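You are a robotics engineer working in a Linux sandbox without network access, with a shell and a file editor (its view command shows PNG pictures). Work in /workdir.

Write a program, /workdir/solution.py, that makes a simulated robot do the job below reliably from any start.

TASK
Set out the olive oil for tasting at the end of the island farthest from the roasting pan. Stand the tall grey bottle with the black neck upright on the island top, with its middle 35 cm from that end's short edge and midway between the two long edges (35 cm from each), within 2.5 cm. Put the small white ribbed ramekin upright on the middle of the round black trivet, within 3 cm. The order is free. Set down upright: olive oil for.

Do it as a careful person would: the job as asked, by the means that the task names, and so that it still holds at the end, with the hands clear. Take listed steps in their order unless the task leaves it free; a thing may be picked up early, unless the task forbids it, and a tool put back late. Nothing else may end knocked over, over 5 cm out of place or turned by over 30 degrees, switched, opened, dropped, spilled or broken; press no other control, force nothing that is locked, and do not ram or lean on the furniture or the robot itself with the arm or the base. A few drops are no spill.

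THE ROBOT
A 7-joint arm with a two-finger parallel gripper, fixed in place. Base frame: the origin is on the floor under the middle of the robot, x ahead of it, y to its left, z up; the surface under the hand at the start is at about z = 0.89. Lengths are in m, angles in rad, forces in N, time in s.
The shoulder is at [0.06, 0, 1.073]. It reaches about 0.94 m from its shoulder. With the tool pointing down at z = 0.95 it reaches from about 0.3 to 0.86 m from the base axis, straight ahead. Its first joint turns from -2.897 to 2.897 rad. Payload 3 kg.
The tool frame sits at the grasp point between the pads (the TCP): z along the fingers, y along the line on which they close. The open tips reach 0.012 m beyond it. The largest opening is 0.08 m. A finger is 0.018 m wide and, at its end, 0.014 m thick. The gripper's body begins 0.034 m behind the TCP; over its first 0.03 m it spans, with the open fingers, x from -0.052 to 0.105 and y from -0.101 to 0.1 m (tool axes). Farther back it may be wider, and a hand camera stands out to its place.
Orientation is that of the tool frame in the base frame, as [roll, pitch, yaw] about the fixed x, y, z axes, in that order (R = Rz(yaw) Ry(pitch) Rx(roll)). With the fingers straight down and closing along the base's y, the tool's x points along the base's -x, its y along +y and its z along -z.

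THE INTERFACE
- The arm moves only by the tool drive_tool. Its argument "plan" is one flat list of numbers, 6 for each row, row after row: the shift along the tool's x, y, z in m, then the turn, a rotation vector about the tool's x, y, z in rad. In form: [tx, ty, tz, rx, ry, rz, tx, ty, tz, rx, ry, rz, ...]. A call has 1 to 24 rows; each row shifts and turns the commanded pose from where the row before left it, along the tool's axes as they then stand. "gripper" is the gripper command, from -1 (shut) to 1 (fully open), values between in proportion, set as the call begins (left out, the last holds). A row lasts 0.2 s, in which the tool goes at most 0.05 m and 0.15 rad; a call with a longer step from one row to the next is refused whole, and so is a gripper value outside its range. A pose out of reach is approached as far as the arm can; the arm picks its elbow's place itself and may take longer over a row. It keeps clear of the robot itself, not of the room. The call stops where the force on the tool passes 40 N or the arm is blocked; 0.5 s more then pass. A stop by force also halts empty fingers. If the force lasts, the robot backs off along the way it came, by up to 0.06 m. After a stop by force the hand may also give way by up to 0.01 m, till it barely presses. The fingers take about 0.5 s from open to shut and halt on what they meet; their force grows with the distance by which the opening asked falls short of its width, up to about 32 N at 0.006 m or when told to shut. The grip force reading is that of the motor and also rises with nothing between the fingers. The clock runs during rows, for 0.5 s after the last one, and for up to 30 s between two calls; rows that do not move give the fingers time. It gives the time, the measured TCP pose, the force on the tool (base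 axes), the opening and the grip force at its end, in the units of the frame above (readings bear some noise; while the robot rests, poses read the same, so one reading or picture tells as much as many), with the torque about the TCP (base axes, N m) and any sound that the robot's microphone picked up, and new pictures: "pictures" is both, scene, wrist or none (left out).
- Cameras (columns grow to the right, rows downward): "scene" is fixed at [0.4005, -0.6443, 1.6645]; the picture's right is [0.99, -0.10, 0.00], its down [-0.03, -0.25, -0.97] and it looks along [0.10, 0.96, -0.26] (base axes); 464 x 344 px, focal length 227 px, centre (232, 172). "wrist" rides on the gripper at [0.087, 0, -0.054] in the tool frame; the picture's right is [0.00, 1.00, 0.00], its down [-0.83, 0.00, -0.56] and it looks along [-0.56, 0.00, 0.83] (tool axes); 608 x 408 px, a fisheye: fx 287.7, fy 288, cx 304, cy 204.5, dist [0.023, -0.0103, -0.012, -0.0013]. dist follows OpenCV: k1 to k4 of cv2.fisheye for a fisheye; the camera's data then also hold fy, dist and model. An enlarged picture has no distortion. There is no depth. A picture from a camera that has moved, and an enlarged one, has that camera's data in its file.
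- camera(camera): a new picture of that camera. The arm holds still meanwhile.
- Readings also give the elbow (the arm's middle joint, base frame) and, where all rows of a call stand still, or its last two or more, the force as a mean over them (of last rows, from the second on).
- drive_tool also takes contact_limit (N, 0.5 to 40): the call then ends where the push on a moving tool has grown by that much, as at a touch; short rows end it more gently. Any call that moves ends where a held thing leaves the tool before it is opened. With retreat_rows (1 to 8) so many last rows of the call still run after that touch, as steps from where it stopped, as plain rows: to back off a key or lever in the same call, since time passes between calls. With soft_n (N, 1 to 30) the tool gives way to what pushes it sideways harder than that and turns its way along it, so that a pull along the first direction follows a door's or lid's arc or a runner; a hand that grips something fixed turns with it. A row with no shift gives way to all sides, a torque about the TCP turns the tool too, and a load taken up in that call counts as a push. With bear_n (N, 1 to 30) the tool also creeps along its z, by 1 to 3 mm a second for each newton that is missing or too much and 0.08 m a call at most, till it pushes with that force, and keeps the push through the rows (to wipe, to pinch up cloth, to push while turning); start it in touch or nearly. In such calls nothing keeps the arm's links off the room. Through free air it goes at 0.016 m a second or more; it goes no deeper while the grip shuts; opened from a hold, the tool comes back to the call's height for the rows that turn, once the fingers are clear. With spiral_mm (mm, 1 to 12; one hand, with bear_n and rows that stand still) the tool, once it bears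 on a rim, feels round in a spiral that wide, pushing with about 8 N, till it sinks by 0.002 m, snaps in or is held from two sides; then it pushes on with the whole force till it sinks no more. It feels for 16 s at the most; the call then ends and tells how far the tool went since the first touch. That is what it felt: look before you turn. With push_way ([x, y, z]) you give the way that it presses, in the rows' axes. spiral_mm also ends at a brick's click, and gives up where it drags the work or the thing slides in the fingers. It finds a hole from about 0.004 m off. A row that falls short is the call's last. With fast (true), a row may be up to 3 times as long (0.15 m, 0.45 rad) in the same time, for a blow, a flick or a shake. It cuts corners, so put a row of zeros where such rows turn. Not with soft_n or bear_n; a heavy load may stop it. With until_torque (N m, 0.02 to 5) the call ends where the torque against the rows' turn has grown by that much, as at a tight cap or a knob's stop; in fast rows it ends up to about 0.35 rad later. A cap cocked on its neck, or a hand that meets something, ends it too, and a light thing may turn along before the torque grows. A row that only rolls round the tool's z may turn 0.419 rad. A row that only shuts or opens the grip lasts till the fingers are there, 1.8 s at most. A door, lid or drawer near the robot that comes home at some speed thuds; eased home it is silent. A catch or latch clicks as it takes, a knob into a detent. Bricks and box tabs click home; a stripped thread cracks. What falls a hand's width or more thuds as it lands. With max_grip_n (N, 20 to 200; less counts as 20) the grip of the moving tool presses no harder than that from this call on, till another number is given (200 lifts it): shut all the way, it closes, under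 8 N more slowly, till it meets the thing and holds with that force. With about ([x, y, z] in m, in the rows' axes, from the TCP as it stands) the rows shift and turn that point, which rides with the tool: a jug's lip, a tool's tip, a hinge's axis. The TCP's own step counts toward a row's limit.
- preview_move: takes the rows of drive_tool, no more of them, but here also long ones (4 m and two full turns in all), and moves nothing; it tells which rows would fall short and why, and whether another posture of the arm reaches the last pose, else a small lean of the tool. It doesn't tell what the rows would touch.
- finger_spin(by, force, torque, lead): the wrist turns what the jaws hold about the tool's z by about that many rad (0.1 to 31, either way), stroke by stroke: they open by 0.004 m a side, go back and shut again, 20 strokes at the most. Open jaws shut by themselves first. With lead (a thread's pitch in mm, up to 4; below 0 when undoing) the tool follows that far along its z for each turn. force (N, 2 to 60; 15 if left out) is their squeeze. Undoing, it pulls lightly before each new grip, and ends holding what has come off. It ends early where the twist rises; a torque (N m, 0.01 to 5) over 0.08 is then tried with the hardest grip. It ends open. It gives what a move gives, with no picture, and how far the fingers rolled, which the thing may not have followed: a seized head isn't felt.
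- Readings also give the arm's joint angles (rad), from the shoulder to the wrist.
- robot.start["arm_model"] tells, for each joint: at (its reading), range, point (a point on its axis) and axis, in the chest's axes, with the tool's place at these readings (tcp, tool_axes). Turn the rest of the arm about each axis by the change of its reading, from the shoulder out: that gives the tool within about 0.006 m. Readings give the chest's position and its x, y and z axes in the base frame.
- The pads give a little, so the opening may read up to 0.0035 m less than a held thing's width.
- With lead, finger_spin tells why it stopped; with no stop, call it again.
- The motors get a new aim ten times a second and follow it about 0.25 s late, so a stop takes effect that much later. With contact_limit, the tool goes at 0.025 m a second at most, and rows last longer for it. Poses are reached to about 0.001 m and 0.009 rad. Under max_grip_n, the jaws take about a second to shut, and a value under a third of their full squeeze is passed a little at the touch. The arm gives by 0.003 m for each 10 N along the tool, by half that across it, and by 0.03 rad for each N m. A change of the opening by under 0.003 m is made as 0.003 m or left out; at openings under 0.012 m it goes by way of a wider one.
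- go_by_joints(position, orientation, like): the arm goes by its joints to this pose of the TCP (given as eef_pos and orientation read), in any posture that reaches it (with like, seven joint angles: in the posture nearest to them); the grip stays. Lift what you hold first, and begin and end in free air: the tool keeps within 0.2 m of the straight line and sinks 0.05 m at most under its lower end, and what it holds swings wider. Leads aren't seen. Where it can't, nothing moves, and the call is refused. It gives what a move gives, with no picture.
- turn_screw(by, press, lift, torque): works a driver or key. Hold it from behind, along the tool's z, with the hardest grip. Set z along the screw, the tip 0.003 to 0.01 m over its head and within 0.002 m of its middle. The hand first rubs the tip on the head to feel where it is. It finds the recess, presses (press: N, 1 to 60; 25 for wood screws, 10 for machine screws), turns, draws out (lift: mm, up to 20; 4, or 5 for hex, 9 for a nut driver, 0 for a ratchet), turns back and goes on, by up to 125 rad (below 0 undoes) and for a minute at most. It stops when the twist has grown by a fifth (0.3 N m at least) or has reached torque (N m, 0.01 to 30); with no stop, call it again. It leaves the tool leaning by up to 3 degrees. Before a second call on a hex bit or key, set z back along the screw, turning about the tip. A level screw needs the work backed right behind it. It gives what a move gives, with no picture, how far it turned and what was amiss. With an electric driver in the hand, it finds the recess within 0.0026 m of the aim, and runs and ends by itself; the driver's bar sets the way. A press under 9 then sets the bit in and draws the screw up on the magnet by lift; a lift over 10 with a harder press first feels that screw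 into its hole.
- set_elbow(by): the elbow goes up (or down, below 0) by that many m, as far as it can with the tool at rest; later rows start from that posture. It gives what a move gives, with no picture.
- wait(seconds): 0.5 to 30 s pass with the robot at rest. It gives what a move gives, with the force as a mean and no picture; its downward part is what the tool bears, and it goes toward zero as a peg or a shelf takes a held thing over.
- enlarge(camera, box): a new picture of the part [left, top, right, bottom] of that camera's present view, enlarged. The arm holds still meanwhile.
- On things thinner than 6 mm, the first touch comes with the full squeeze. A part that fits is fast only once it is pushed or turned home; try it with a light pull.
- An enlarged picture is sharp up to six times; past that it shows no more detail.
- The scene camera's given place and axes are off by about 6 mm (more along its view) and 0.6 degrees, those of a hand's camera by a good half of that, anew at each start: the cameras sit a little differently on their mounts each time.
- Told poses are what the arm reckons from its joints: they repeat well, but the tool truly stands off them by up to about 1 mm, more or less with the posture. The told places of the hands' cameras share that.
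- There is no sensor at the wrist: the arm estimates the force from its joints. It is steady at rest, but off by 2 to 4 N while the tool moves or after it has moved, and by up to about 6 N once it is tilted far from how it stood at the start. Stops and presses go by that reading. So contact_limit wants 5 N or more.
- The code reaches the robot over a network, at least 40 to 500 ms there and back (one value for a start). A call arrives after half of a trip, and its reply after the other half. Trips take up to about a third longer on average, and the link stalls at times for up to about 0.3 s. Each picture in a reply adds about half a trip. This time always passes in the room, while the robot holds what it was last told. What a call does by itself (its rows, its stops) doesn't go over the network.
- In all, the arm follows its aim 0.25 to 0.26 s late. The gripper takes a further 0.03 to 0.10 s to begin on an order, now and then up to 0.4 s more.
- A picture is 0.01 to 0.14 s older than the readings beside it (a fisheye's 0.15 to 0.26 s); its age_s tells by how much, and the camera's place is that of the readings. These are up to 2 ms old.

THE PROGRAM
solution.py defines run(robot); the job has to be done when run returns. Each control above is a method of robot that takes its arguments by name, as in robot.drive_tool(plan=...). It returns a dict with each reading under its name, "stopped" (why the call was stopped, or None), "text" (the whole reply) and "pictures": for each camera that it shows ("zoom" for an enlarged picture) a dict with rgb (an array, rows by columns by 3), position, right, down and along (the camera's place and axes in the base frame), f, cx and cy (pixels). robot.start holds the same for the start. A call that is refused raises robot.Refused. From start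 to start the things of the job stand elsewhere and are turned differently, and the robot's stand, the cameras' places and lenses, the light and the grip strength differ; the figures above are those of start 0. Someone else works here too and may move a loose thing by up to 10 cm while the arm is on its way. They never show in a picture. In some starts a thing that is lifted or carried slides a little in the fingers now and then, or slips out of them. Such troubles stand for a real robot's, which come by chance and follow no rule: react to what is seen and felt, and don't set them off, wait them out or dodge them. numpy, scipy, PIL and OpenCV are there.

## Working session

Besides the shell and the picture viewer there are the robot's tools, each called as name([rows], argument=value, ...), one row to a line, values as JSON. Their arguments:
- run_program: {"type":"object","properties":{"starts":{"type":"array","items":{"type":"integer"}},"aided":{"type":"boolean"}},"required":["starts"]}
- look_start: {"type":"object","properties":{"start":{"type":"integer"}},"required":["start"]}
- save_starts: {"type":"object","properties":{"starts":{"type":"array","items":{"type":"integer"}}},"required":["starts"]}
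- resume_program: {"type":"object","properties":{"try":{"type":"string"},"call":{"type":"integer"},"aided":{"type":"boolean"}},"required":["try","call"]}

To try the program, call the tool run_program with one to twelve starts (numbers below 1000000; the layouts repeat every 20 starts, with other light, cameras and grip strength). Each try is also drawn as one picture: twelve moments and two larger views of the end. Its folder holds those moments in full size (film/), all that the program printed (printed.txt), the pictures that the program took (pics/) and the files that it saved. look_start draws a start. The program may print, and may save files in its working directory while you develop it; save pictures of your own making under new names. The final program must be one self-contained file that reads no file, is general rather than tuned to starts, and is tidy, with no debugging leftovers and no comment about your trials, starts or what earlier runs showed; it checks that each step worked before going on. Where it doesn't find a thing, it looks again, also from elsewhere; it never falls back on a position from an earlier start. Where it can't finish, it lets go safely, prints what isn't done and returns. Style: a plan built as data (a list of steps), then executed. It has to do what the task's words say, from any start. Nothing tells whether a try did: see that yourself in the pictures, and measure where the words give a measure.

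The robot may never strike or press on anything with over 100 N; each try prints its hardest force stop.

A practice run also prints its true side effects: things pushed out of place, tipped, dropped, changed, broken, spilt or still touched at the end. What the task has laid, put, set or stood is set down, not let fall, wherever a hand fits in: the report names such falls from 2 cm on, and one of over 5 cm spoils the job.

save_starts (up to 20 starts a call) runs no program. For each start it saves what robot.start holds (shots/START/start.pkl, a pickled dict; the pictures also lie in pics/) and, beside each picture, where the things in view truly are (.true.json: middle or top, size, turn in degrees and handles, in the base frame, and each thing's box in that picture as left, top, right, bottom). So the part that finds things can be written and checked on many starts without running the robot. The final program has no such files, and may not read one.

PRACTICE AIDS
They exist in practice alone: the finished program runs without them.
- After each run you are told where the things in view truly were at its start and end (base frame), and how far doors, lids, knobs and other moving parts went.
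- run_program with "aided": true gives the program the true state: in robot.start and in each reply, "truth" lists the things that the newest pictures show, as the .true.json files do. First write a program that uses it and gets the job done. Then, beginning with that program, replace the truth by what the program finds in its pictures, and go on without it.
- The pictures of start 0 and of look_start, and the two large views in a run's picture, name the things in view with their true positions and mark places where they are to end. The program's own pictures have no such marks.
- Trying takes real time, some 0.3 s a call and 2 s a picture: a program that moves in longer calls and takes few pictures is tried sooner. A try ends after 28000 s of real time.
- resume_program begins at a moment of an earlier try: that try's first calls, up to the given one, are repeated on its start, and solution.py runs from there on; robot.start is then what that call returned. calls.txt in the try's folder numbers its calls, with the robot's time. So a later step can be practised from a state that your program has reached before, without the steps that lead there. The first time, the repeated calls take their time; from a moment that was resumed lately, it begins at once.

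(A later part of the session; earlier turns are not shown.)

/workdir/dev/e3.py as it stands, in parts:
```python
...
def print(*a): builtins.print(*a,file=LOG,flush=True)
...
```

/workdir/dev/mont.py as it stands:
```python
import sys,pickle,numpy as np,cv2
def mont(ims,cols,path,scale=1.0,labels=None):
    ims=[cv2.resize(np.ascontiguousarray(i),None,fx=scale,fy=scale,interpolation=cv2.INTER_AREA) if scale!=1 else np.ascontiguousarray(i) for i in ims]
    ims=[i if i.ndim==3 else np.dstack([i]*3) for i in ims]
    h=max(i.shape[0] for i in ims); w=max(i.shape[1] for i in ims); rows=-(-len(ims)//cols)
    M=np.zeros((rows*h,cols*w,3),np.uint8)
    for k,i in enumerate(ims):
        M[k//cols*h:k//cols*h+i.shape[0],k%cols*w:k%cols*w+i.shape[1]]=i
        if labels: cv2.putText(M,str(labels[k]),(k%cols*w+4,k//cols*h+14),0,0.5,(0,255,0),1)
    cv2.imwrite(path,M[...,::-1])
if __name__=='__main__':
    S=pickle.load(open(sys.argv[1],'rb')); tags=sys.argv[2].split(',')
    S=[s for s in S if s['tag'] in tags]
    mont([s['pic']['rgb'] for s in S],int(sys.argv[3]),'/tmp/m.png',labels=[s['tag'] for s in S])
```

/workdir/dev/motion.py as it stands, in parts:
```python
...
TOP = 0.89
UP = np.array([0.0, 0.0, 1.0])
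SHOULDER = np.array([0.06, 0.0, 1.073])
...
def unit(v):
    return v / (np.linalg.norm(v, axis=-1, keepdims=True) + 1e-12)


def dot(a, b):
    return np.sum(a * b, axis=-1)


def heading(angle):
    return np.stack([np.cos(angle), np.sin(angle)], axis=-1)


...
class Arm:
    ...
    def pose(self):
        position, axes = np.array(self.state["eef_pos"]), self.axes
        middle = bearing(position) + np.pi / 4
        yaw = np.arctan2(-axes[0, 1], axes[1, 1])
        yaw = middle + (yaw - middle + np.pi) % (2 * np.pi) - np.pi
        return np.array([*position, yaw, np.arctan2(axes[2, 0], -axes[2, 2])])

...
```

```bash
cd /workdir; cat > dev/vision1.py <<'EOF'


ISLAND_WIDTH, TRIM = 0.70, 0.035
INNER = ISLAND_WIDTH / 2 - TRIM
MOUNT_SPREAD = np.array([0.003] * 3 + [0.005] * 3)
FINGER_PARTS = (((-0.012, 0.012), (-0.003, 0.020), (-0.012, 0.015)),
                ((-0.014, 0.014), (0.004, 0.034), (-0.024, -0.002)),
                ((-0.016, 0.016), (0.0, 0.045), (-0.045, -0.02)))


class View:
    def __init__(self, picture, mount, tcp, tool, opening):
        self.picture, self.mount = picture, mount
        self.told_axes = np.stack([picture["right"], picture["down"], picture["along"]], axis=1)
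        self.rgb = cv2.GaussianBlur(picture["rgb"].astype(np.float32), (0, 0), 0.8)
        self.angles = np.linspace(0, 1.3, 200)
        self.radii = self.distort(self.angles)
        self.focal = np.array([picture["f"], picture["fy"]])
        self.middle = np.array([picture["cx"], picture["cy"]]) - 0.5
        self.clear = self.clear_of_hand(tcp, tool, opening)
        self.edges = self.edge_field()

    def distort(self, angle):
        k, square = self.picture["dist"], angle * angle
        return angle * (1 + square * (k[0] + square * (k[1] + square * (k[2] + square * k[3]))))

    def placed(self, mount=None):
        mount = self.mount if mount is None else mount
        return (self.picture["position"] + self.told_axes @ mount[:3],
                self.told_axes @ Rotation.from_rotvec(mount[3:]).as_matrix())

    def project(self, points):
        position, axes = self.placed()
        local = (points - position) @ axes
        sideways = np.hypot(local[..., 0], local[..., 1]) + 1e-9
        scale = self.distort(np.minimum(np.arctan2(sideways, local[..., 2]), 1.4)) / sideways
        return (self.middle + self.focal * local[..., :2] * scale[..., None]).astype(np.float32)

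    def on_top(self, pixels, mount=None):
        position, axes = self.placed(mount)
        flat = (pixels - self.middle) / self.focal
        angle = np.interp(np.linalg.norm(flat, axis=-1), self.radii, self.angles)[..., None]
        rays = np.concatenate([unit(flat) * np.sin(angle), np.cos(angle)], axis=-1) @ axes.T
        return (position + rays * (TOP - position[2]) / rays[..., 2:])[..., :2]

    def clear_of_hand(self, tcp, tool, opening):
        height, width = self.rgb.shape[:2]
        clear = np.zeros((height, width), np.uint8)
        cv2.circle(clear, (width // 2, height // 2), width // 2 - 10, 1, -1)
        clear[:3] = clear[-3:] = 0
        for side in (-1, 1):
            for xs, ys, zs in FINGER_PARTS:
                corners = np.array([[x, side * (y + opening / 2), z] for x in xs for y in ys for z in zs])
                cv2.fillConvexPoly(clear, cv2.convexHull(self.project(tcp + corners @ tool.T).astype(np.int32)), 0)
        front = np.array([[0.02, y, -0.03] for y in np.linspace(-0.13, 0.13, 21)])
        outline = np.vstack([self.project(tcp + front @ tool.T), [[width, height], [0, height]]])
        cv2.fillPoly(clear, [outline.astype(np.int32)], 0)
        return clear.astype(np.float32)

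    def edge_field(self):
        tone = np.log(self.rgb + 15)
        gx, gy = cv2.Sobel(tone, cv2.CV_32F, 1, 0), cv2.Sobel(tone, cv2.CV_32F, 0, 1)
        energy = dot(gx, gx) + dot(gy, gy)
        grain = np.median(energy[self.clear > 0])
        scale = self.clear / (energy + 4 * grain)
        return np.dstack([(dot(gx, gx) - dot(gy, gy)) * scale, 2 * dot(gx, gy) * scale, self.clear])

    def sample(self, image, points):
        pixels = self.project(points)
        return cv2.remap(image, pixels[..., 0], pixels[..., 1], cv2.INTER_LINEAR)


def at_height(xy, height=0.0):
    return np.concatenate([xy, np.full(np.shape(xy)[:-1] + (1,), TOP + height)], axis=-1)


def grid(xs, ys):
    return np.stack(np.meshgrid(xs, ys), axis=-1)


@dataclass
class Island:
    end: np.ndarray
    angle: float

    def to_base(self, local):
        local = np.asarray(local)
        return self.end + local[..., :1] * heading(self.angle) + local[..., 1:] * heading(self.angle + np.pi / 2)

    def to_local(self, xy):
        return (xy - self.end) @ np.stack([heading(self.angle), heading(self.angle + np.pi / 2)], axis=1)


def trim_step(view, points, inward, gap):
    outer, inner = (view.sample(view.rgb, at_height(points + s * gap * inward)) for s in (-1, 1))
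    seen = np.minimum(*(view.sample(view.clear, at_height(points + s * gap * inward)) for s in (-1, 1)))
    warmer = (outer[..., 0] - outer[..., 2]) - (inner[..., 0] - inner[..., 2])
    brighter = outer[..., 0] > 1.4 * inner[..., 0]
    return np.clip(warmer / (outer[..., 0] + 20), 0, None) * brighter * (seen > 0.99)


def rough_island(views):
    cell = 0.008
    plane = SHOULDER[:2] + grid(*[np.arange(-1.2, 1.2, cell)] * 2)
    points, normals = [], []
    for view in views:
        flat = view.sample(view.rgb, at_height(plane))
        warmth = cv2.GaussianBlur(flat[..., 0] - flat[..., 2], (0, 0), 1)
        inward = -unit(np.dstack([cv2.Sobel(warmth, cv2.CV_32F, 1, 0), cv2.Sobel(warmth, cv2.CV_32F, 0, 1)]))
        hits = trim_step(view, plane, inward, 0.007) > 0.25
        points.append(plane[hits])
        normals.append(inward[hits])
    points, normals = np.vstack(points), np.vstack(normals)
    bins = np.arange(-1.6, 1.6, cell)

    def votes(values):
        return np.sqrt(np.convolve(np.histogram(values, bins)[0], [1, 1, 1], "same"))

    best, island = 0, None
    for angle in np.radians(np.arange(0, 360, 1.0)):
        along, across = heading(angle), heading(angle + np.pi / 2)
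        u, v, facing = points @ along, points @ across, normals @ across
        right, left = votes(v[facing > 0.97] + INNER), votes(v[facing < -0.97] - INNER)
        k = np.argmax(right * left)
        middle = bins[k] + cell / 2
        short = votes(u[(normals @ along > 0.97) & (np.abs(v - middle) < INNER)] - TRIM)
        support = right[k] * left[k] * short.max()
        if support > best and min(right[k], left[k], short.max()) > 5:
            best, island = support, Island((bins[np.argmax(short)] + cell / 2) * along + middle * across, angle)
    return island


def trim_pixels(view, island):
    lengthwise, crosswise = np.arange(0.06, 1.2, 0.015), np.arange(-0.29, 0.3, 0.012)
    local = np.vstack([grid(lengthwise, [-INNER])[0], grid(lengthwise, [INNER])[0], grid([TRIM], crosswise)[:, 0]])
    inward = np.repeat([[0, 1], [0, -1], [1, 0]], [len(lengthwise)] * 2 + [len(crosswise)], axis=0)
    offsets = np.arange(-0.025, 0.025, 0.0005)
    lines = island.to_base(local[:, None] + offsets[:, None] * inward[:, None])
    direction = unit(lines[:, 1:2] - lines[:, :1])
    good = trim_step(view, lines, direction, 0.007) > 0.2
    colour = view.sample(view.rgb, at_height(lines))
    fall = -np.gradient(cv2.GaussianBlur(colour[..., 0], (0, 0), 3, sigmaY=0.01), axis=1) * good
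    peak = fall.max(axis=1, keepdims=True)
    weights = np.clip(fall - 0.6 * peak, 0, None) + 1e-9
    found = (weights[..., None] * lines).sum(axis=1) / weights.sum(axis=1)[:, None]
    keep = peak[:, 0] > 0
    return view.project(at_height(found[keep])), local[keep], inward[keep]


def fit_island(views, island, mount):
    marks = [(view, *trim_pixels(view, island)) for view in views]

    def misfit(x):
        trial, parts = Island(x[:2], x[2]), [x[3:] / MOUNT_SPREAD]
        for view, pixels, local, inward in marks:
            xy = view.on_top(pixels, x[3:])
            distance = np.linalg.norm(at_height(xy) - view.picture["position"], axis=-1)
            parts.append(dot(trial.to_local(xy) - local, inward) / (0.0005 + 0.005 * distance ** 2))
        return np.concatenate(parts)

    x = least_squares(misfit, [*island.end, island.angle, *mount], loss="soft_l1", x_scale=0.01).x
    mount[:] = x[3:]
    return Island(x[:2], x[2])
EOF
cat > dev/data.py <<'EOF'
import pickle,glob,sys,time
sys.path.insert(0,'/workdir/dev')
from mont import mont
np.set_printoptions(precision=4,suppress=True,linewidth=170)
def runs(pat='runs/00[45]_start*/shots.pkl'):
    for f in sorted(glob.glob(pat)):
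        S=pickle.load(open(f,'rb'))
        isl=[s['truth']['island near end'] for s in S if 'island near end' in s['truth']][0]
        ya=np.radians(isl['yaw']+90); org=np.array(isl['top'][:2])-0.42*heading(ya)-0.10*heading(ya+np.pi/2)
        yield f.split('/')[1],[s for s in S if s['tag']!='start_scene'],Island(org,ya)
def mk(s,mount): return View(s['pic'],mount,s['pose'][:3],s['axes'],s['w'])
def tp(s,n):
    t=s['truth'][n]; return np.array(t.get('centre',t.get('top')))
EOF
cat > /tmp/t.py <<'EOF'
ims=[]; M={}
for name,S,true in runs():
    mount=np.zeros(6); t=time.time()
    V=[mk(s,mount) for s in S[:5]]
    r1=rough_island(V[:2]); r=rough_island(V); t1=time.time()-t
    f=fit_island(V,r,mount); f=fit_island(V,f,mount); m5=mount.copy()
    VV=[mk(s,mount) for s in S]
    f2=fit_island(VV,f,mount); M[name]=(mount.copy(),m5)
    e=lambda i:None if i is None else np.round((i.to_base([0.35,0])-true.to_base([0.35,0]))*1000,1)
    print(name,e(r1),e(r),e(f),e(f2),np.round(m5*1000,1),np.round(mount*1000,1),round(t1,1),round(time.time()-t,1))
    if len(ims)<4:
        for v in(V[2],[v for v,s in zip(VV,S) if s['tag']=='r_lift'][0]): ims.append((v.rgb*(0.5+0.5*v.clear[...,None])).astype(np.uint8))
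pickle.dump(M,open('/tmp/mounts.pkl','wb'))
mont(ims,4,'/tmp/m.png',0.7)
EOF
cat dev/motion.py dev/vision1.py dev/data.py /tmp/t.py > /tmp/run.py; python3 /tmp/run.py
```

```text
004_start2 [4. 0.] [4. 0.] [-0.8 -1.6] [-1.9 -2.1] [ 2.6 -0.7 -0.4 -0.9 -0.1 -0.5] [ 1.9 -2.2 -1.7 -3.4  0.8 -0.7] 0.4 2.3
004_start9 [14. -8.] [6. 0.] [ 2.4 -1.1] [ 2.8 -1. ] [5.7 0.1 1.4 4.6 5.2 4.3] [ 6.4 -2.8  1.4 -0.6  3.6  5.6] 0.5 2.9
005_start0 [8. 0.] [8. 0.] [ 3.2 -0.1] [ 2.  -1.4] [ 2.7 -1.   0.1  1.3 -2.  -1.2] [-0.1 -0.7 -1.7 -0.5  1.6 -5.5] 0.4 1.7
005_start1 [-8.  8.] [8. 0.] [ 1.8 -0.1] [ 0.7 -0.8] [ -2.1  -1.1   3.   -0.9 -10.1   6.9] [-2.6  0.4  2.2  0.6 -8.3  1.8] 0.5 1.8
005_start12 [ 1.3 -4.6] [ 1.3 -4.6] [-1.1 -3. ] [-0.9 -3. ] [ 1.2  1.6 -0.6  2.6 -1.2 -3.9] [ 2.   6.  -2.2  8.9 -3.8 -0.9] 0.4 2.1
005_start15 [-2.  2.] [6. 2.] [1.4 0.6] [ 1.2 -1.4] [  3.1  -2.4   0.8  -1.1 -12.    4. ] [ 0.5 -1.2  0.4 -1.9 -9.1 -2.5] 0.4 1.9
005_start16 [ 6. -8.] [6. 0.] [2.7 1.2] [-1. -1.] [ 4.5 -1.2 -1.1 -3.9 -1.2  8.7] [ 1.   3.6 -1.3 -0.4  3.8  0. ] 0.4 1.7
005_start19 [-4.  0.] [4. 0.] [ 2.5 -1. ] [ 2.7 -0.6] [-0.1  5.8  1.   4.1 -5.3  0.1] [-1.4  4.7  1.9  0.8 -2.2 -2.7] 0.4 1.7
005_start3 [7.6 1.9] [7.6 1.9] [ 2.6 -0.2] [1.6 0.4] [ 1.1  4.2 -4.7  5.2  1.6 -7.1] [ 2.5  4.1 -5.2  5.2  1.  -7.2] 0.4 2.2
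005_start5 [0. 0.] [0. 0.] [4.6 1.2] [ 0.9 -1.3] [ 2.9 -1.2 10.1 -1.6 -2.7  9.8] [-1.7  0.5  8.5 -2.2  3.4  1. ] 0.4 2.4
005_start6 [-2.  6.] [6. 6.] [0.7 2.4] [0.9 2.2] [-2.6  0.3  5.   6.  -2.4 -3.8] [-0.7  1.8  2.5  8.  -5.3 -0.4] 0.4 2.0
005_start7 [6. 2.] [6. 2.] [1.1 0.6] [-1.3 -1.5] [ 3.  -6.   2.2 -5.5 -3.4  8.6] [-1.2 -3.3 -0.8 -3.   4.  -5.9] 0.5 2.6
```

View /tmp/m.png

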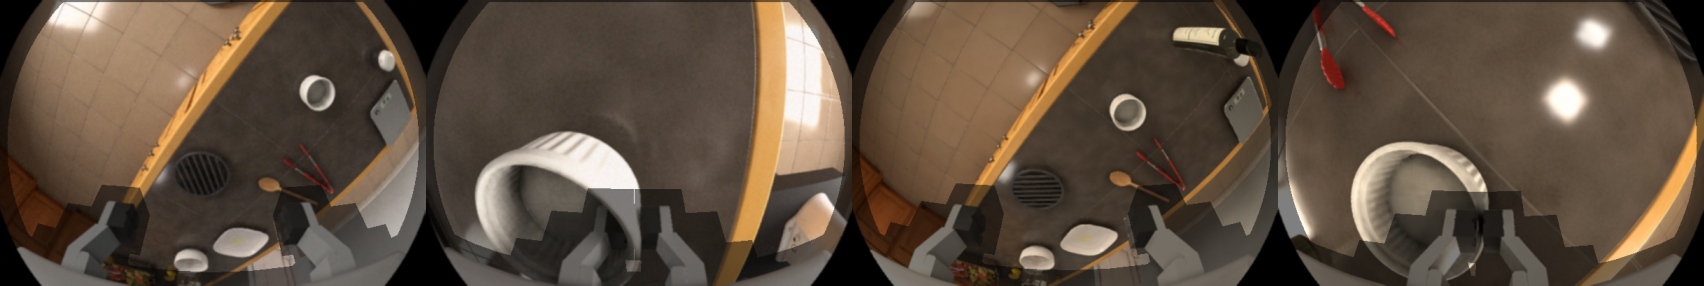

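```bash
cd /workdir; cat > dev/vision2.py <<'EOF'


@dataclass(frozen=True)
class Shape:
    name: str
    radius: float
    rings: tuple
    sides: tuple = ()
    tones: tuple = ()


NEAR, FAR, WHOLE = (-80, 80), (100, 260), (0, 360)
BOTTLE = Shape("bottle", 0.029,
               rings=((0.0, 0.029, NEAR), (0.222, 0.0145, NEAR), (0.252, 0.0145, NEAR), (0.28, 0.0135, WHOLE),
                      (0.2, 0.029, (80, 130)), (0.2, 0.029, (230, 280))),
               sides=((0.0, 0.2, 0.029), (0.222, 0.252, 0.0145), (0.252, 0.28, 0.0135)))
RAMEKIN = Shape("ramekin", 0.045, rings=((0.044, 0.0445, WHOLE),))
TRIVET = Shape("trivet", 0.09, rings=((0.014, 0.09, WHOLE),))


def outline(shape, states, eye):
    foot = (states[:, :3] + TOP * UP)[:, None]
    axis = unit(np.column_stack([states[:, 3:], np.ones(len(states))]))[:, None]
    front = eye - foot - dot(eye - foot, axis)[..., None] * axis
    distance = np.linalg.norm(front, axis=-1, keepdims=True)
    front = unit(front)
    side = np.cross(axis, front)

    def point(height, radius, angle):
        return foot + height * axis + radius * (np.cos(angle) * front + np.sin(angle) * side)

    lines = [point(height, radius, np.radians(np.linspace(*arc, 2 + (arc[1] - arc[0]) // (12 if radius > 0.04 else 25)))[:, None])
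             for height, radius, arc in shape.rings]
    for low, high, radius in shape.sides:
        heights = np.linspace(low, high, 3 + int((high - low) / 0.025))[:, None]
        graze = np.arccos(np.minimum(radius / distance, 1))
        lines += [point(heights, radius, graze), point(heights, radius, -graze)]
    return lines


def match(view, shape, states, blur):
    field = cv2.GaussianBlur(view.edges, (0, 0), blur) if blur else view.edges
    agree, seen, total = 0, 0, 0
    for line in outline(shape, states, view.placed()[0]):
        pixels = view.project(line)
        step = np.diff(pixels, axis=1)
        middle = pixels[:, 1:] - step / 2
        found = cv2.remap(field, middle[..., 0], middle[..., 1], cv2.INTER_LINEAR)
        weight = np.sqrt(np.linalg.norm(step, axis=-1))
        tx, ty = np.moveaxis(unit(step), -1, 0)
        agree = agree + dot(weight, (ty * ty - tx * tx) * found[..., 0] - 2 * tx * ty * found[..., 1])
        seen, total = seen + dot(weight, found[..., 2]), total + weight.sum(axis=-1)
    return agree / total, seen / total
EOF
cat > /tmp/t.py <<'EOF'
M=pickle.load(open('/tmp/mounts.pkl','rb'))
data={'olive oil bottle':[], 'ramekin':[], 'trivet':[]}
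for name,S,true in runs():
    m=M[name][0]
    for s in S:
        for n,tags in (('olive oil bottle',('first','b_hover','b_near','b_at','v3','r_hover')),('ramekin',('first','v2','r_hover','r_near','b_hover')),('trivet',('v1','v2','r_carry','r_hover'))):
            if s['tag'] in tags and n in s.get('seen',[]) and s['truth'][n].get('tilt',0)==0:
                if n=='trivet' and np.linalg.norm(tp(s,n)[:2]-tp(s,'ramekin')[:2])<0.15: continue
                v=mk(s,m); v.rgb=None; v.edges=v.edges; data[n].append((v,tp(s,n)[:2],s['tag']))
def scan(n,hs,rs,arc):
    D=data[n][::2]; R=np.zeros((len(hs),len(rs)))
    for i,h in enumerate(hs):
        for j,r in enumerate(rs):
            sh=Shape('',r,((h,r,arc),)); a=b=0
            for v,c,t in D:
                x,y=match(v,sh,np.array([[*c,0,0,0.]]),0); a+=x[0]; b+=y[0]
            R[i,j]=a/b
    print(n,arc,'r:',np.round(np.array(rs)*1000,1))
    for h,row in zip(hs,R): print('  h %.3f'%h,np.round(row,2))
scan('ramekin',[0.038,0.042,0.046],np.arange(0.038,0.0475,0.001),FAR)
scan('ramekin',[0.038,0.042,0.046],np.arange(0.038,0.0475,0.001),NEAR)
scan('ramekin',[0.0,0.004,0.008],np.arange(0.034,0.0445,0.001),(-50,50))
scan('trivet',[0.006,0.012,0.016,0.018],np.arange(0.078,0.095,0.0015),WHOLE)
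scan('olive oil bottle',[0.276,0.28,0.283],np.arange(0.010,0.016,0.001),WHOLE)
scan('olive oil bottle',[0.218,0.222,0.226,0.246,0.25,0.254],[0.0135,0.0145,0.0155],NEAR)
scan('olive oil bottle',[0.0,0.01,0.02,0.18,0.19,0.195,0.2,0.205],[0.028,0.029,0.03],NEAR)
scan('olive oil bottle',[0.19,0.195,0.2,0.205,0.21],[0.028,0.029,0.03],(90,140))
EOF
cat dev/motion.py dev/vision1.py dev/vision2.py dev/data.py /tmp/t.py > /tmp/run.py; python3 /tmp/run.py
```

```text
ramekin (100, 260) r: [38. 39. 40. 41. 42. 43. 44. 45. 46. 47.]
  h 0.038 [0.67 0.67 0.64 0.52 0.49 0.49 0.52 0.57 0.62 0.68]
  h 0.042 [0.6  0.55 0.5  0.47 0.52 0.58 0.63 0.69 0.77 0.82]
  h 0.046 [0.49 0.46 0.51 0.6  0.64 0.73 0.81 0.85 0.86 0.82]
ramekin (-80, 80) r: [38. 39. 40. 41. 42. 43. 44. 45. 46. 47.]
  h 0.038 [0.78 0.76 0.7  0.65 0.64 0.62 0.58 0.57 0.53 0.5 ]
  h 0.042 [0.78 0.81 0.74 0.68 0.68 0.68 0.67 0.62 0.56 0.49]
  h 0.046 [0.68 0.78 0.79 0.74 0.72 0.72 0.7  0.69 0.62 0.52]
ramekin (-50, 50) r: [34. 35. 36. 37. 38. 39. 40. 41. 42. 43. 44.]
  h 0.000 [0.36 0.36 0.36 0.41 0.48 0.61 0.81 0.83 0.81 0.78 0.68]
  h 0.004 [0.36 0.37 0.35 0.34 0.37 0.45 0.68 0.81 0.82 0.81 0.78]
  h 0.008 [0.45 0.43 0.4  0.34 0.32 0.35 0.52 0.67 0.78 0.81 0.82]
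trivet (0, 360) r: [78.  79.5 81.  82.5 84.  85.5 87.  88.5 90.  91.5 93.  94.5]
  h 0.006 [0.21 0.3  0.4  0.46 0.49 0.55 0.6  0.61 0.6  0.55 0.49 0.47]
  h 0.012 [0.23 0.35 0.44 0.51 0.56 0.59 0.64 0.68 0.66 0.59 0.49 0.42]
  h 0.016 [0.27 0.37 0.48 0.55 0.57 0.57 0.6  0.65 0.66 0.61 0.51 0.39]
  h 0.018 [0.27 0.37 0.46 0.55 0.58 0.58 0.6  0.61 0.64 0.6  0.49 0.38]
olive oil bottle (0, 360) r: [10. 11. 12. 13. 14. 15.]
  h 0.276 [0.16 0.17 0.19 0.23 0.22 0.22]
  h 0.280 [0.31 0.37 0.43 0.43 0.34 0.24]
  h 0.283 [0.33 0.42 0.47 0.44 0.33 0.2 ]
olive oil bottle (-80, 80) r: [13.5 14.5 15.5]
  h 0.218 [ 0.07 -0.06 -0.15]
  h 0.222 [ 0.28  0.06 -0.1 ]
  h 0.226 [0.41 0.28 0.12]
  h 0.246 [0.09 0.09 0.1 ]
  h 0.250 [0.07 0.07 0.06]
  h 0.254 [0.21 0.1  0.03]
olive oil bottle (-80, 80) r: [28. 29. 30.]
  h 0.000 [0.62 0.59 0.51]
  h 0.010 [0.55 0.59 0.58]
  h 0.020 [0.51 0.56 0.58]
  h 0.180 [0.27 0.26 0.27]
  h 0.190 [0.37 0.32 0.27]
  h 0.195 [0.44 0.35 0.31]
  h 0.200 [0.49 0.4  0.31]
  h 0.205 [0.55 0.45 0.36]
olive oil bottle (90, 140) r: [28. 29. 30.]
  h 0.190 [0.14 0.2  0.24]
  h 0.195 [0.17 0.26 0.28]
  h 0.200 [0.26 0.31 0.37]
  h 0.205 [0.34 0.41 0.43]
  h 0.210 [0.42 0.48 0.41]
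```

```bash
cd /workdir; python3 - <<'EOF'
s=open('dev/vision1.py').read()
old=s[s.index("    def edge_field"):s.index("    def sample(")]
new='''    def edge_field(self):
        tone = np.log(self.rgb + 15)
        gx, gy = cv2.Sobel(tone, cv2.CV_32F, 1, 0), cv2.Sobel(tone, cv2.CV_32F, 0, 1)
        energy, cos2, sin2 = dot(gx, gx) + dot(gy, gy), dot(gx, gx) - dot(gy, gy), 2 * dot(gx, gy)
        pixels = grid(np.arange(energy.shape[1]), np.arange(energy.shape[0]))
        across = heading(np.arctan2(sin2, cos2) / 2)
        crest = np.all([energy >= cv2.remap(energy, (pixels + s * across).astype(np.float32), None, cv2.INTER_LINEAR)
                        for s in (-1, 1)], axis=0)
        scale = self.clear * crest / (energy + 6 * np.median(energy[self.clear > 0]))
        return np.dstack([cos2 * scale, sin2 * scale])

'''
s=s.replace(old,new); open('dev/vision1.py','w').write(s)
s=open('dev/vision2.py').read()
s=s.replace("field = cv2.GaussianBlur(view.edges, (0, 0), blur) if blur else view.edges","field = np.dstack([2.2 * blur * cv2.GaussianBlur(view.edges, (0, 0), blur), view.clear])")
open('dev/vision2.py','w').write(s)
s=open('/tmp/t.py').read()
s=s.replace("x,y=match(v,sh,np.array([[*c,0,0,0.]]),0)","x,y=match(v,sh,np.array([[*c,0,0,0.]]),1.0)").replace("D=data[n][::2]","D=data[n][::3]")
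s=s[:s.index("scan('ramekin',[0.038")]+'''
scan('ramekin',[0.044,0.046],np.arange(0.038,0.0485,0.001),FAR)
scan('ramekin',[0.044,0.046],np.arange(0.038,0.0485,0.001),NEAR)
scan('ramekin',[0.0,0.003],np.arange(0.037,0.0445,0.001),(-50,50))
scan('trivet',[0.010,0.014,0.018],np.arange(0.078,0.095,0.0015),WHOLE)
scan('olive oil bottle',[0.278,0.28,0.282],np.arange(0.010,0.016,0.001),WHOLE)
scan('olive oil bottle',[0.222,0.226,0.23,0.234,0.25,0.254,0.258,0.262],[0.0135,0.0145,0.0155],NEAR)
scan('olive oil bottle',[0.2,0.205,0.21,0.215],[0.028,0.029,0.03],(90,140))
ims=[]
for v,c,t in [d for d in data['olive oil bottle'] if d[2] in('b_hover','b_near')][::5][:6]:
    im=(255*(v.picture['rgb']/255.)**0.7).astype(np.uint8); k=3
    im=cv2.resize(im,None,fx=k,fy=k,interpolation=cv2.INTER_CUBIC); pts=[]
    for l in outline(BOTTLE,np.array([[*c,0,0,0.]]),v.placed()[0]):
        p=(v.project(l)[0]+0.5)*k; pts.append(p)
        for q in p: cv2.circle(im,(int(q[0]),int(q[1])),1,(255,0,0),-1)
    m=np.vstack(pts).mean(0).astype(int); ims.append(im[max(m[1]-230,0):m[1]+200,max(m[0]-150,0):m[0]+150])
mont(ims,6,'/tmp/m.png')
'''
open('/tmp/t.py','w').write(s)
EOF
cat dev/motion.py dev/vision1.py dev/vision2.py dev/data.py /tmp/t.py > /tmp/run.py; python3 /tmp/run.py
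```

```text
ramekin (100, 260) r: [38. 39. 40. 41. 42. 43. 44. 45. 46. 47. 48.]
  h 0.044 [0.24 0.21 0.2  0.25 0.3  0.35 0.42 0.49 0.53 0.51 0.42]
  h 0.046 [0.22 0.21 0.23 0.28 0.32 0.42 0.51 0.54 0.51 0.45 0.37]
ramekin (-80, 80) r: [38. 39. 40. 41. 42. 43. 44. 45. 46. 47. 48.]
  h 0.044 [0.43 0.47 0.46 0.39 0.37 0.33 0.32 0.32 0.28 0.25 0.21]
  h 0.046 [0.38 0.45 0.47 0.43 0.39 0.35 0.34 0.33 0.3  0.27 0.23]
ramekin (-50, 50) r: [37. 38. 39. 40. 41. 42. 43. 44.]
  h 0.000 [0.12 0.15 0.22 0.31 0.46 0.51 0.49 0.43]
  h 0.003 [0.1  0.09 0.13 0.19 0.35 0.49 0.54 0.52]
trivet (0, 360) r: [78.  79.5 81.  82.5 84.  85.5 87.  88.5 90.  91.5 93.  94.5]
  h 0.010 [0.14 0.2  0.26 0.32 0.33 0.33 0.38 0.4  0.41 0.37 0.28 0.22]
  h 0.014 [0.16 0.25 0.27 0.3  0.29 0.33 0.38 0.44 0.42 0.38 0.27 0.21]
  h 0.018 [0.18 0.21 0.25 0.32 0.34 0.34 0.35 0.37 0.39 0.37 0.3  0.21]
olive oil bottle (0, 360) r: [10. 11. 12. 13. 14. 15.]
  h 0.278 [0.18 0.21 0.26 0.25 0.19 0.14]
  h 0.280 [0.22 0.25 0.34 0.3  0.21 0.16]
  h 0.282 [0.21 0.31 0.32 0.3  0.21 0.14]
olive oil bottle (-80, 80) r: [13.5 14.5 15.5]
  h 0.222 [ 0.15  0.05 -0.02]
  h 0.226 [0.26 0.18 0.07]
  h 0.230 [0.32 0.29 0.23]
  h 0.234 [0.23 0.29 0.3 ]
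  h 0.250 [0.11 0.08 0.06]
  h 0.254 [0.19 0.13 0.09]
  h 0.258 [0.26 0.19 0.12]
  h 0.262 [0.28 0.25 0.17]
olive oil bottle (90, 140) r: [28. 29. 30.]
  h 0.200 [0.17 0.21 0.25]
  h 0.205 [0.24 0.3  0.32]
  h 0.210 [0.33 0.32 0.28]
  h 0.215 [0.25 0.23 0.14]
```

View /tmp/m.png

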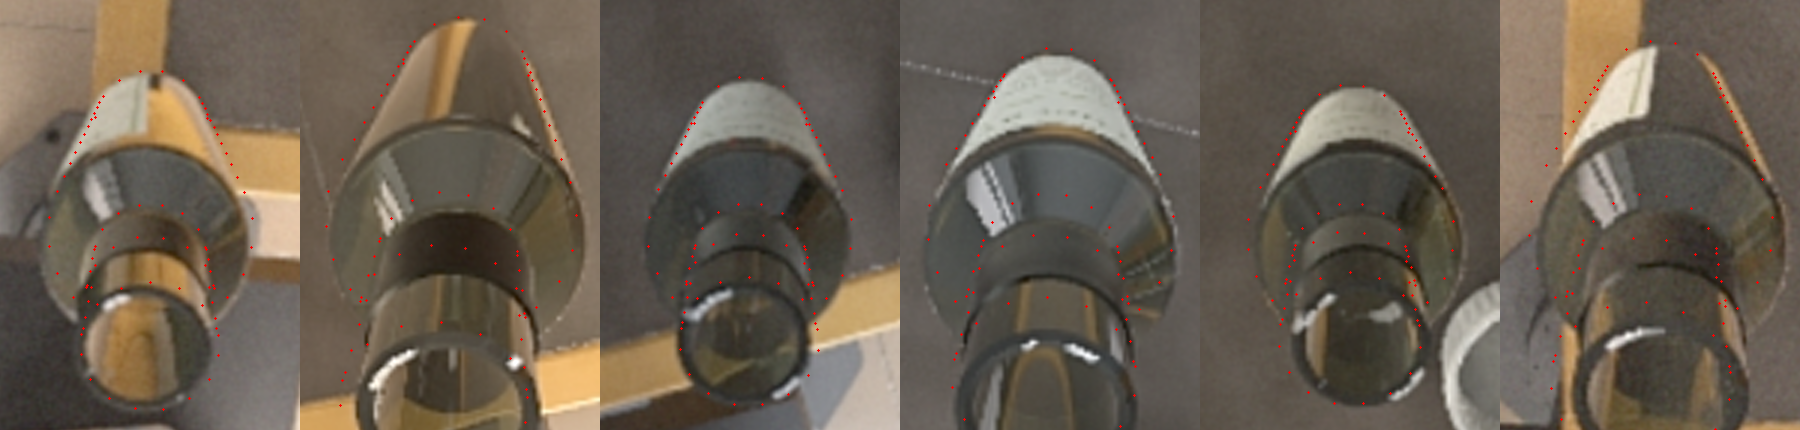

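```bash
cd /workdir; python3 - <<'EOF'
s=open('dev/vision2.py').read()
a=s.index("BOTTLE = Shape"); b=s.index("def outline")
s=s[:a]+'''BOTTLE = Shape("bottle", 0.029,
               rings=((0.002, 0.029, NEAR), (0.208, 0.029, (-130, 130)), (0.231, 0.0143, NEAR), (0.26, 0.0138, NEAR),
                      (0.28, 0.0128, WHOLE)),
               sides=((0.0, 0.208, 0.029), (0.231, 0.26, 0.0143), (0.26, 0.28, 0.013)))
RAMEKIN = Shape("ramekin", 0.045, rings=((0.0455, 0.0447, (60, 300)), (0.045, 0.0398, NEAR), (0.001, 0.042, (-50, 50))))
TRIVET = Shape("trivet", 0.09, rings=((0.014, 0.089, WHOLE), (0.018, 0.083, WHOLE)))


'''+s[b:]
a=s.index("def match(")
s=s[:a]+'''def match(view, shape, states, blur):
    field = view.blurred_edges(blur)
    agree, seen, total = 0, 0, 0
    for line in outline(shape, states, view.placed()[0]):
        pixels = view.project(line)
        step = np.diff(pixels, axis=1)
        middle = pixels[:, 1:] - step / 2
        found = cv2.remap(field, middle[..., 0], middle[..., 1], cv2.INTER_LINEAR)
        weight = np.sqrt(np.linalg.norm(step, axis=-1))
        tx, ty = np.moveaxis(unit(step), -1, 0)
        agree = agree + dot(weight, (ty * ty - tx * tx) * found[..., 0] - 2 * tx * ty * found[..., 1])
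        seen, total = seen + dot(weight, found[..., 2]), total + weight.sum(axis=-1)
    return agree / total, seen / total


def score(views, shape, states, blur):
    parts = np.array([np.hstack([match(view, shape, states[k:k + 4000], blur) for k in range(0, len(states), 4000)])
                      for view in views])
    agree, seen = parts.sum(axis=0)
    return agree / (seen + 0.25)


def refine(views, shape, state, moves):
    """Climbs to the best match near state, along the given rows of moves."""
    offsets = np.array(list(np.ndindex(*[7 if len(moves) < 4 else 3] * len(moves))), float)
    offsets = (offsets / offsets.max() * 2 - 1) @ moves
    for size, blur in ((1.0, 2.5), (0.5, 1.5), (0.25, 1.0), (0.1, 1.0)):
        states = state + size * offsets
        scores = score(views, shape, states, blur)
        state = states[np.argmax(scores)]
    return state, scores.max()


def search(views, shape, places, height=0.0, count=6):
    states = np.column_stack([places, np.tile([height, 0, 0], (len(places), 1))])
    scores, found = score(views, shape, states, 2.5), []
    for _ in range(count):
        best = states[np.argmax(scores)]
        found.append(refine(views, shape, best, 0.004 * np.eye(5)[:2]))
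        scores[np.linalg.norm(places - best[:2], axis=1) < 0.012] = -1
    return sorted(found, key=lambda pair: -pair[1])
'''
open('dev/vision2.py','w').write(s)
s=open('dev/vision1.py').read()
s=s.replace("    def sample(self","""    def blurred_edges(self, blur):
        if blur not in self.fields:
            self.fields[blur] = np.dstack([2.2 * blur * cv2.GaussianBlur(self.edges, (0, 0), blur), self.clear])
        return self.fields[blur]

    def sample(self""").replace("        self.edges = self.edge_field()\n","        self.edges = self.edge_field()\n        self.fields = {}\n")
open('dev/vision1.py','w').write(s)
EOF
cat > /tmp/t.py <<'EOF'
M=pickle.load(open('/tmp/mounts.pkl','rb'))
SH={'olive oil bottle':BOTTLE,'ramekin':RAMEKIN,'trivet':TRIVET}
def rep(found,t):
    good=[f for f in found if np.linalg.norm(f[0][:2]-t)<0.012]; bad=[f for f in found if np.linalg.norm(f[0][:2]-t)>0.03]
    return '%s %.2f/%.2f'%(np.round((found[0][0][:2]-t)*1000).astype(int),good[0][1] if good else 0,bad[0][1] if bad else 0)
for name,S,true in runs():
    t0=time.time(); m=M[name][1]; V=[mk(s,m) for s in S[1:5]]
    pl=true.to_base(grid(np.arange(0.0,1.1,0.005),np.arange(-0.35,0.35,0.005)).reshape(-1,2)); pl=pl[np.linalg.norm(pl-SHOULDER[:2],axis=1)<0.95]
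    out=[]
    for n,sh in SH.items(): out.append(rep(search(V,sh,pl,count=10),tp(S[4],n)[:2]))
    out.append('|')
    for n,tag in (('olive oil bottle','b_hover'),('olive oil bottle','b_near'),('ramekin','r_hover'),('ramekin','r_near')):
        s=[s for s in S if s['tag']==tag][0]; t=tp(s,n)[:2]
        pl=t+0.0013+grid(*[np.arange(-0.12,0.12,0.003)]*2).reshape(-1,2)
        out.append(rep(search([mk(s,m)],SH[n],pl,count=8),t))
    print(name[9:],*out,round(time.time()-t0))
EOF
cat dev/motion.py dev/vision1.py dev/vision2.py dev/data.py /tmp/t.py > /tmp/run.py; python3 /tmp/run.py
```

```text
2 [-1  0] 0.36/0.17 [-2 -1] 0.60/0.26 [-4  0] 0.42/0.18 | [-1 -1] 0.40/0.15 [-2 -1] 0.43/0.17 [-2  0] 0.42/0.12 [1 3] 0.38/0.19 4
9 [3 0] 0.39/0.13 [ 2 -1] 0.58/0.28 [ 2 -1] 0.42/0.00 | [ 0 -3] 0.42/0.17 [ 1 -3] 0.42/0.15 [ 0 -2] 0.46/0.13 [ 0 -3] 0.42/0.00 3
0 [2 1] 0.37/0.12 [2 0] 0.60/0.25 [-4 -2] 0.40/0.20 | [1 1] 0.46/0.24 [1 1] 0.44/0.20 [-1 -1] 0.56/0.16 [-2 -3] 0.36/0.15 4
1 [1 0] 0.44/0.13 [-1 -1] 0.62/0.20 [ 0 -2] 0.51/0.21 | [-1  0] 0.46/0.18 [-1 -1] 0.45/0.16 [-1 -1] 0.44/0.00 [-1 -1] 0.42/0.17 4
12 [-3 -1] 0.40/0.13 [-1 -1] 0.59/0.27 [-4  1] 0.46/0.23 | [0 0] 0.49/0.18 [0 0] 0.46/0.20 [0 0] 0.58/0.18 [-2 -1] 0.53/0.18 4
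15 [0 2] 0.42/0.14 [-2  1] 0.64/0.26 [-3 -1] 0.41/0.19 | [3 1] 0.45/0.19 [2 0] 0.44/0.18 [-2 -3] 0.59/0.00 [-2 -4] 0.52/0.16 4
16 [1 2] 0.38/0.19 [-1  1] 0.55/0.28 [-2 -3] 0.37/0.20 | [1 1] 0.45/0.19 [1 1] 0.45/0.16 [ 1 -3] 0.42/0.00 [ 1 -4] 0.45/0.14 3
19 [ 1 -1] 0.39/0.15 [ 2 -1] 0.62/0.28 [ 2 -2] 0.46/0.21 | [ 2 -2] 0.45/0.16 [ 3 -1] 0.46/0.18 [-2  0] 0.39/0.00 [-3  1] 0.36/0.14 3
3 [2 0] 0.35/0.16 [ 1 -1] 0.57/0.27 [ 0 -1] 0.40/0.20 | [1 0] 0.44/0.19 [1 0] 0.41/0.16 [0 3] 0.41/0.21 [0 2] 0.38/0.18 3
5 [4 0] 0.43/0.12 [2 2] 0.56/0.24 [ 1 -2] 0.42/0.23 | [4 2] 0.38/0.15 [3 1] 0.39/0.15 [4 0] 0.45/0.24 [ 4 -2] 0.38/0.16 3
6 [ 2 -1] 0.40/0.14 [-1  1] 0.63/0.26 [-2  4] 0.41/0.24 | [1 0] 0.39/0.26 [0 1] 0.40/0.15 [-2  2] 0.61/0.00 [-2  0] 0.41/0.19 4
7 [0 0] 0.40/0.15 [-2  1] 0.50/0.23 [-3 -1] 0.38/0.21 | [2 1] 0.39/0.19 [2 1] 0.38/0.16 [ 0 -5] 0.61/0.19 [ 1 -5] 0.48/0.19 4
```

```bash
cd /workdir; cat > /tmp/t.py <<'EOF'
M=pickle.load(open('/tmp/mounts.pkl','rb'))
for name,S,true in runs():
    mount=M[name][0].copy()
    V=[mk(s,mount) for s in S]
    marks=[(v,*trim_pixels(v,true)) for v in V]
    def fit(marks,free):
        def mis(x,raw=False):
            trial=Island(x[:2],x[2]); parts=[x[3:9]/MOUNT_SPREAD, x[9:]/np.array(free)]; R=[]
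            for v,px,local,inw in marks:
                xy=v.on_top(px,x[3:9]); c=v.picture['position']
                xy=c[:2]+(xy-c[:2])*(1-x[10]/(c[2]-TOP))
                d=np.linalg.norm(at_height(xy)-c,axis=-1)
                nrm=true.to_base(inw)-true.end
                pp=np.linalg.norm(v.project(at_height(xy+0.001*nrm))-v.project(at_height(xy)),axis=-1)*1000 if len(xy) else d
                tg=unit(v.project(at_height(xy+0.001*nrm[:,::-1]*[1,-1]))-v.project(at_height(xy))); dn=(v.project(at_height(xy+0.001*nrm))-v.project(at_height(xy)))*1000
                pp=np.abs(dn[:,0]*tg[:,1]-dn[:,1]*tg[:,0])
                r=(dot(trial.to_local(xy)-local,inw)-x[11]*(inw[:,0]==0))*pp-x[9]
                parts.append(r/np.hypot(0.7,0.0007*pp)); R.append(r)
            return np.concatenate(R) if raw else np.concatenate(parts)
        x=least_squares(mis,[*true.end,true.angle,*mount,0,0,0],loss='soft_l1',x_scale=0.01).x
        return x,np.median(np.abs(mis(x,True)))
    x,r=fit(marks,[2,0.01,0.01]); x5,r5=fit(marks[:5],[2,1e-5,1e-5])
    print(name[9:].ljust(2),np.round(x[3:9]*1000,1),'px %.2f h %.1f in %.1f'%(x[9],x[10]*1000,x[11]*1000),np.round((x[:2]-true.end)*1000,1),'res %.2f'%r,'| 5:',np.round(x5[3:9]*1000,1),'px %.2f res %.2f'%(x5[9],r5))
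EOF
cat dev/motion.py dev/vision1.py dev/vision2.py dev/data.py /tmp/t.py > /tmp/run.py; python3 /tmp/run.py
```

```text
2  [ 2.2 -2.2 -1.5 -3.3  0.9 -0.4] px 0.01 h 0.1 in -0.8 [-1.5 -1.5] res 0.27 | 5: [ 2.1 -2.  -1.8 -3.4  0.5 -0.7] px -0.26 res 0.22
9  [ 6.4 -2.7  1.1 -0.6  3.6  5.4] px 0.01 h -0.0 in -0.9 [2.5 0.1] res 0.20 | 5: [ 6.4 -2.8  1.3 -0.4  3.7  5.8] px -0.16 res 0.26
0  [ 0.5 -1.  -1.3 -0.7  1.4 -5.2] px 0.31 h -0.6 in -2.9 [1.5 0.8] res 0.48 | 5: [ 0.1 -1.1 -2.  -0.3  1.5 -5.3] px -0.38 res 0.48
1  [-2.7  0.2  1.8  0.6 -8.4  2.1] px 0.06 h -0.1 in -1.0 [ 0.2 -0.3] res 0.20 | 5: [-2.9  0.4  1.7  0.9 -8.5  1.9] px -0.04 res 0.21
12 [ 1.9  6.1 -2.1  9.2 -3.7 -1.1] px -0.00 h -0.4 in -0.6 [-0.4 -2.2] res 0.47 | 5: [ 2.3  6.  -1.9  8.6 -3.4 -1.3] px -0.12 res 0.43
15 [ 0.5 -1.3  0.5 -1.9 -9.1 -2.6] px 0.12 h -0.1 in -2.2 [0.8 0.7] res 0.47 | 5: [ 0.8 -1.1  0.4 -1.6 -9.  -2.1] px -0.14 res 0.47
16 [ 1.4  2.9 -1.5 -0.9  3.7  0.1] px 0.46 h -0.0 in -2.7 [-1.5  0.6] res 0.26 | 5: [ 0.9  3.5 -1.5 -0.4  3.7 -0.2] px -0.03 res 0.25
19 [-1.8  4.5  1.7  0.7 -1.8 -2.9] px 0.20 h 0.1 in -1.7 [2.1 1.1] res 0.43 | 5: [-2.3  4.6  1.5  1.2 -1.6 -2.7] px 0.00 res 0.43
3  [ 2.   3.9 -5.6  5.1  1.3 -7.4] px 0.18 h 0.1 in -1.4 [0.9 2.9] res 0.47 | 5: [ 2.1  4.  -5.4  5.2  1.2 -7.5] px 0.08 res 0.44
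5  [-1.5  0.6  8.5 -1.9  3.5  1.1] px 0.24 h 0.1 in -2.2 [ 0.5 -0.7] res 0.34 | 5: [-1.5  0.5  8.6 -2.2  3.4  1. ] px -0.35 res 0.50
6  [-1.3  1.3  2.2  7.8 -5.  -0.7] px 0.00 h 0.0 in -1.6 [0.1 5.2] res 0.59 | 5: [-0.9  1.7  2.7  8.  -5.2 -0.1] px -0.00 res 0.39
7  [-1.4 -3.7 -1.2 -3.2  4.  -6.2] px 0.37 h 0.1 in -2.5 [-2.3 -0.4] res 0.43 | 5: [-1.3 -3.5 -1.1 -3.   4.1 -5.1] px -0.37 res 0.58
```

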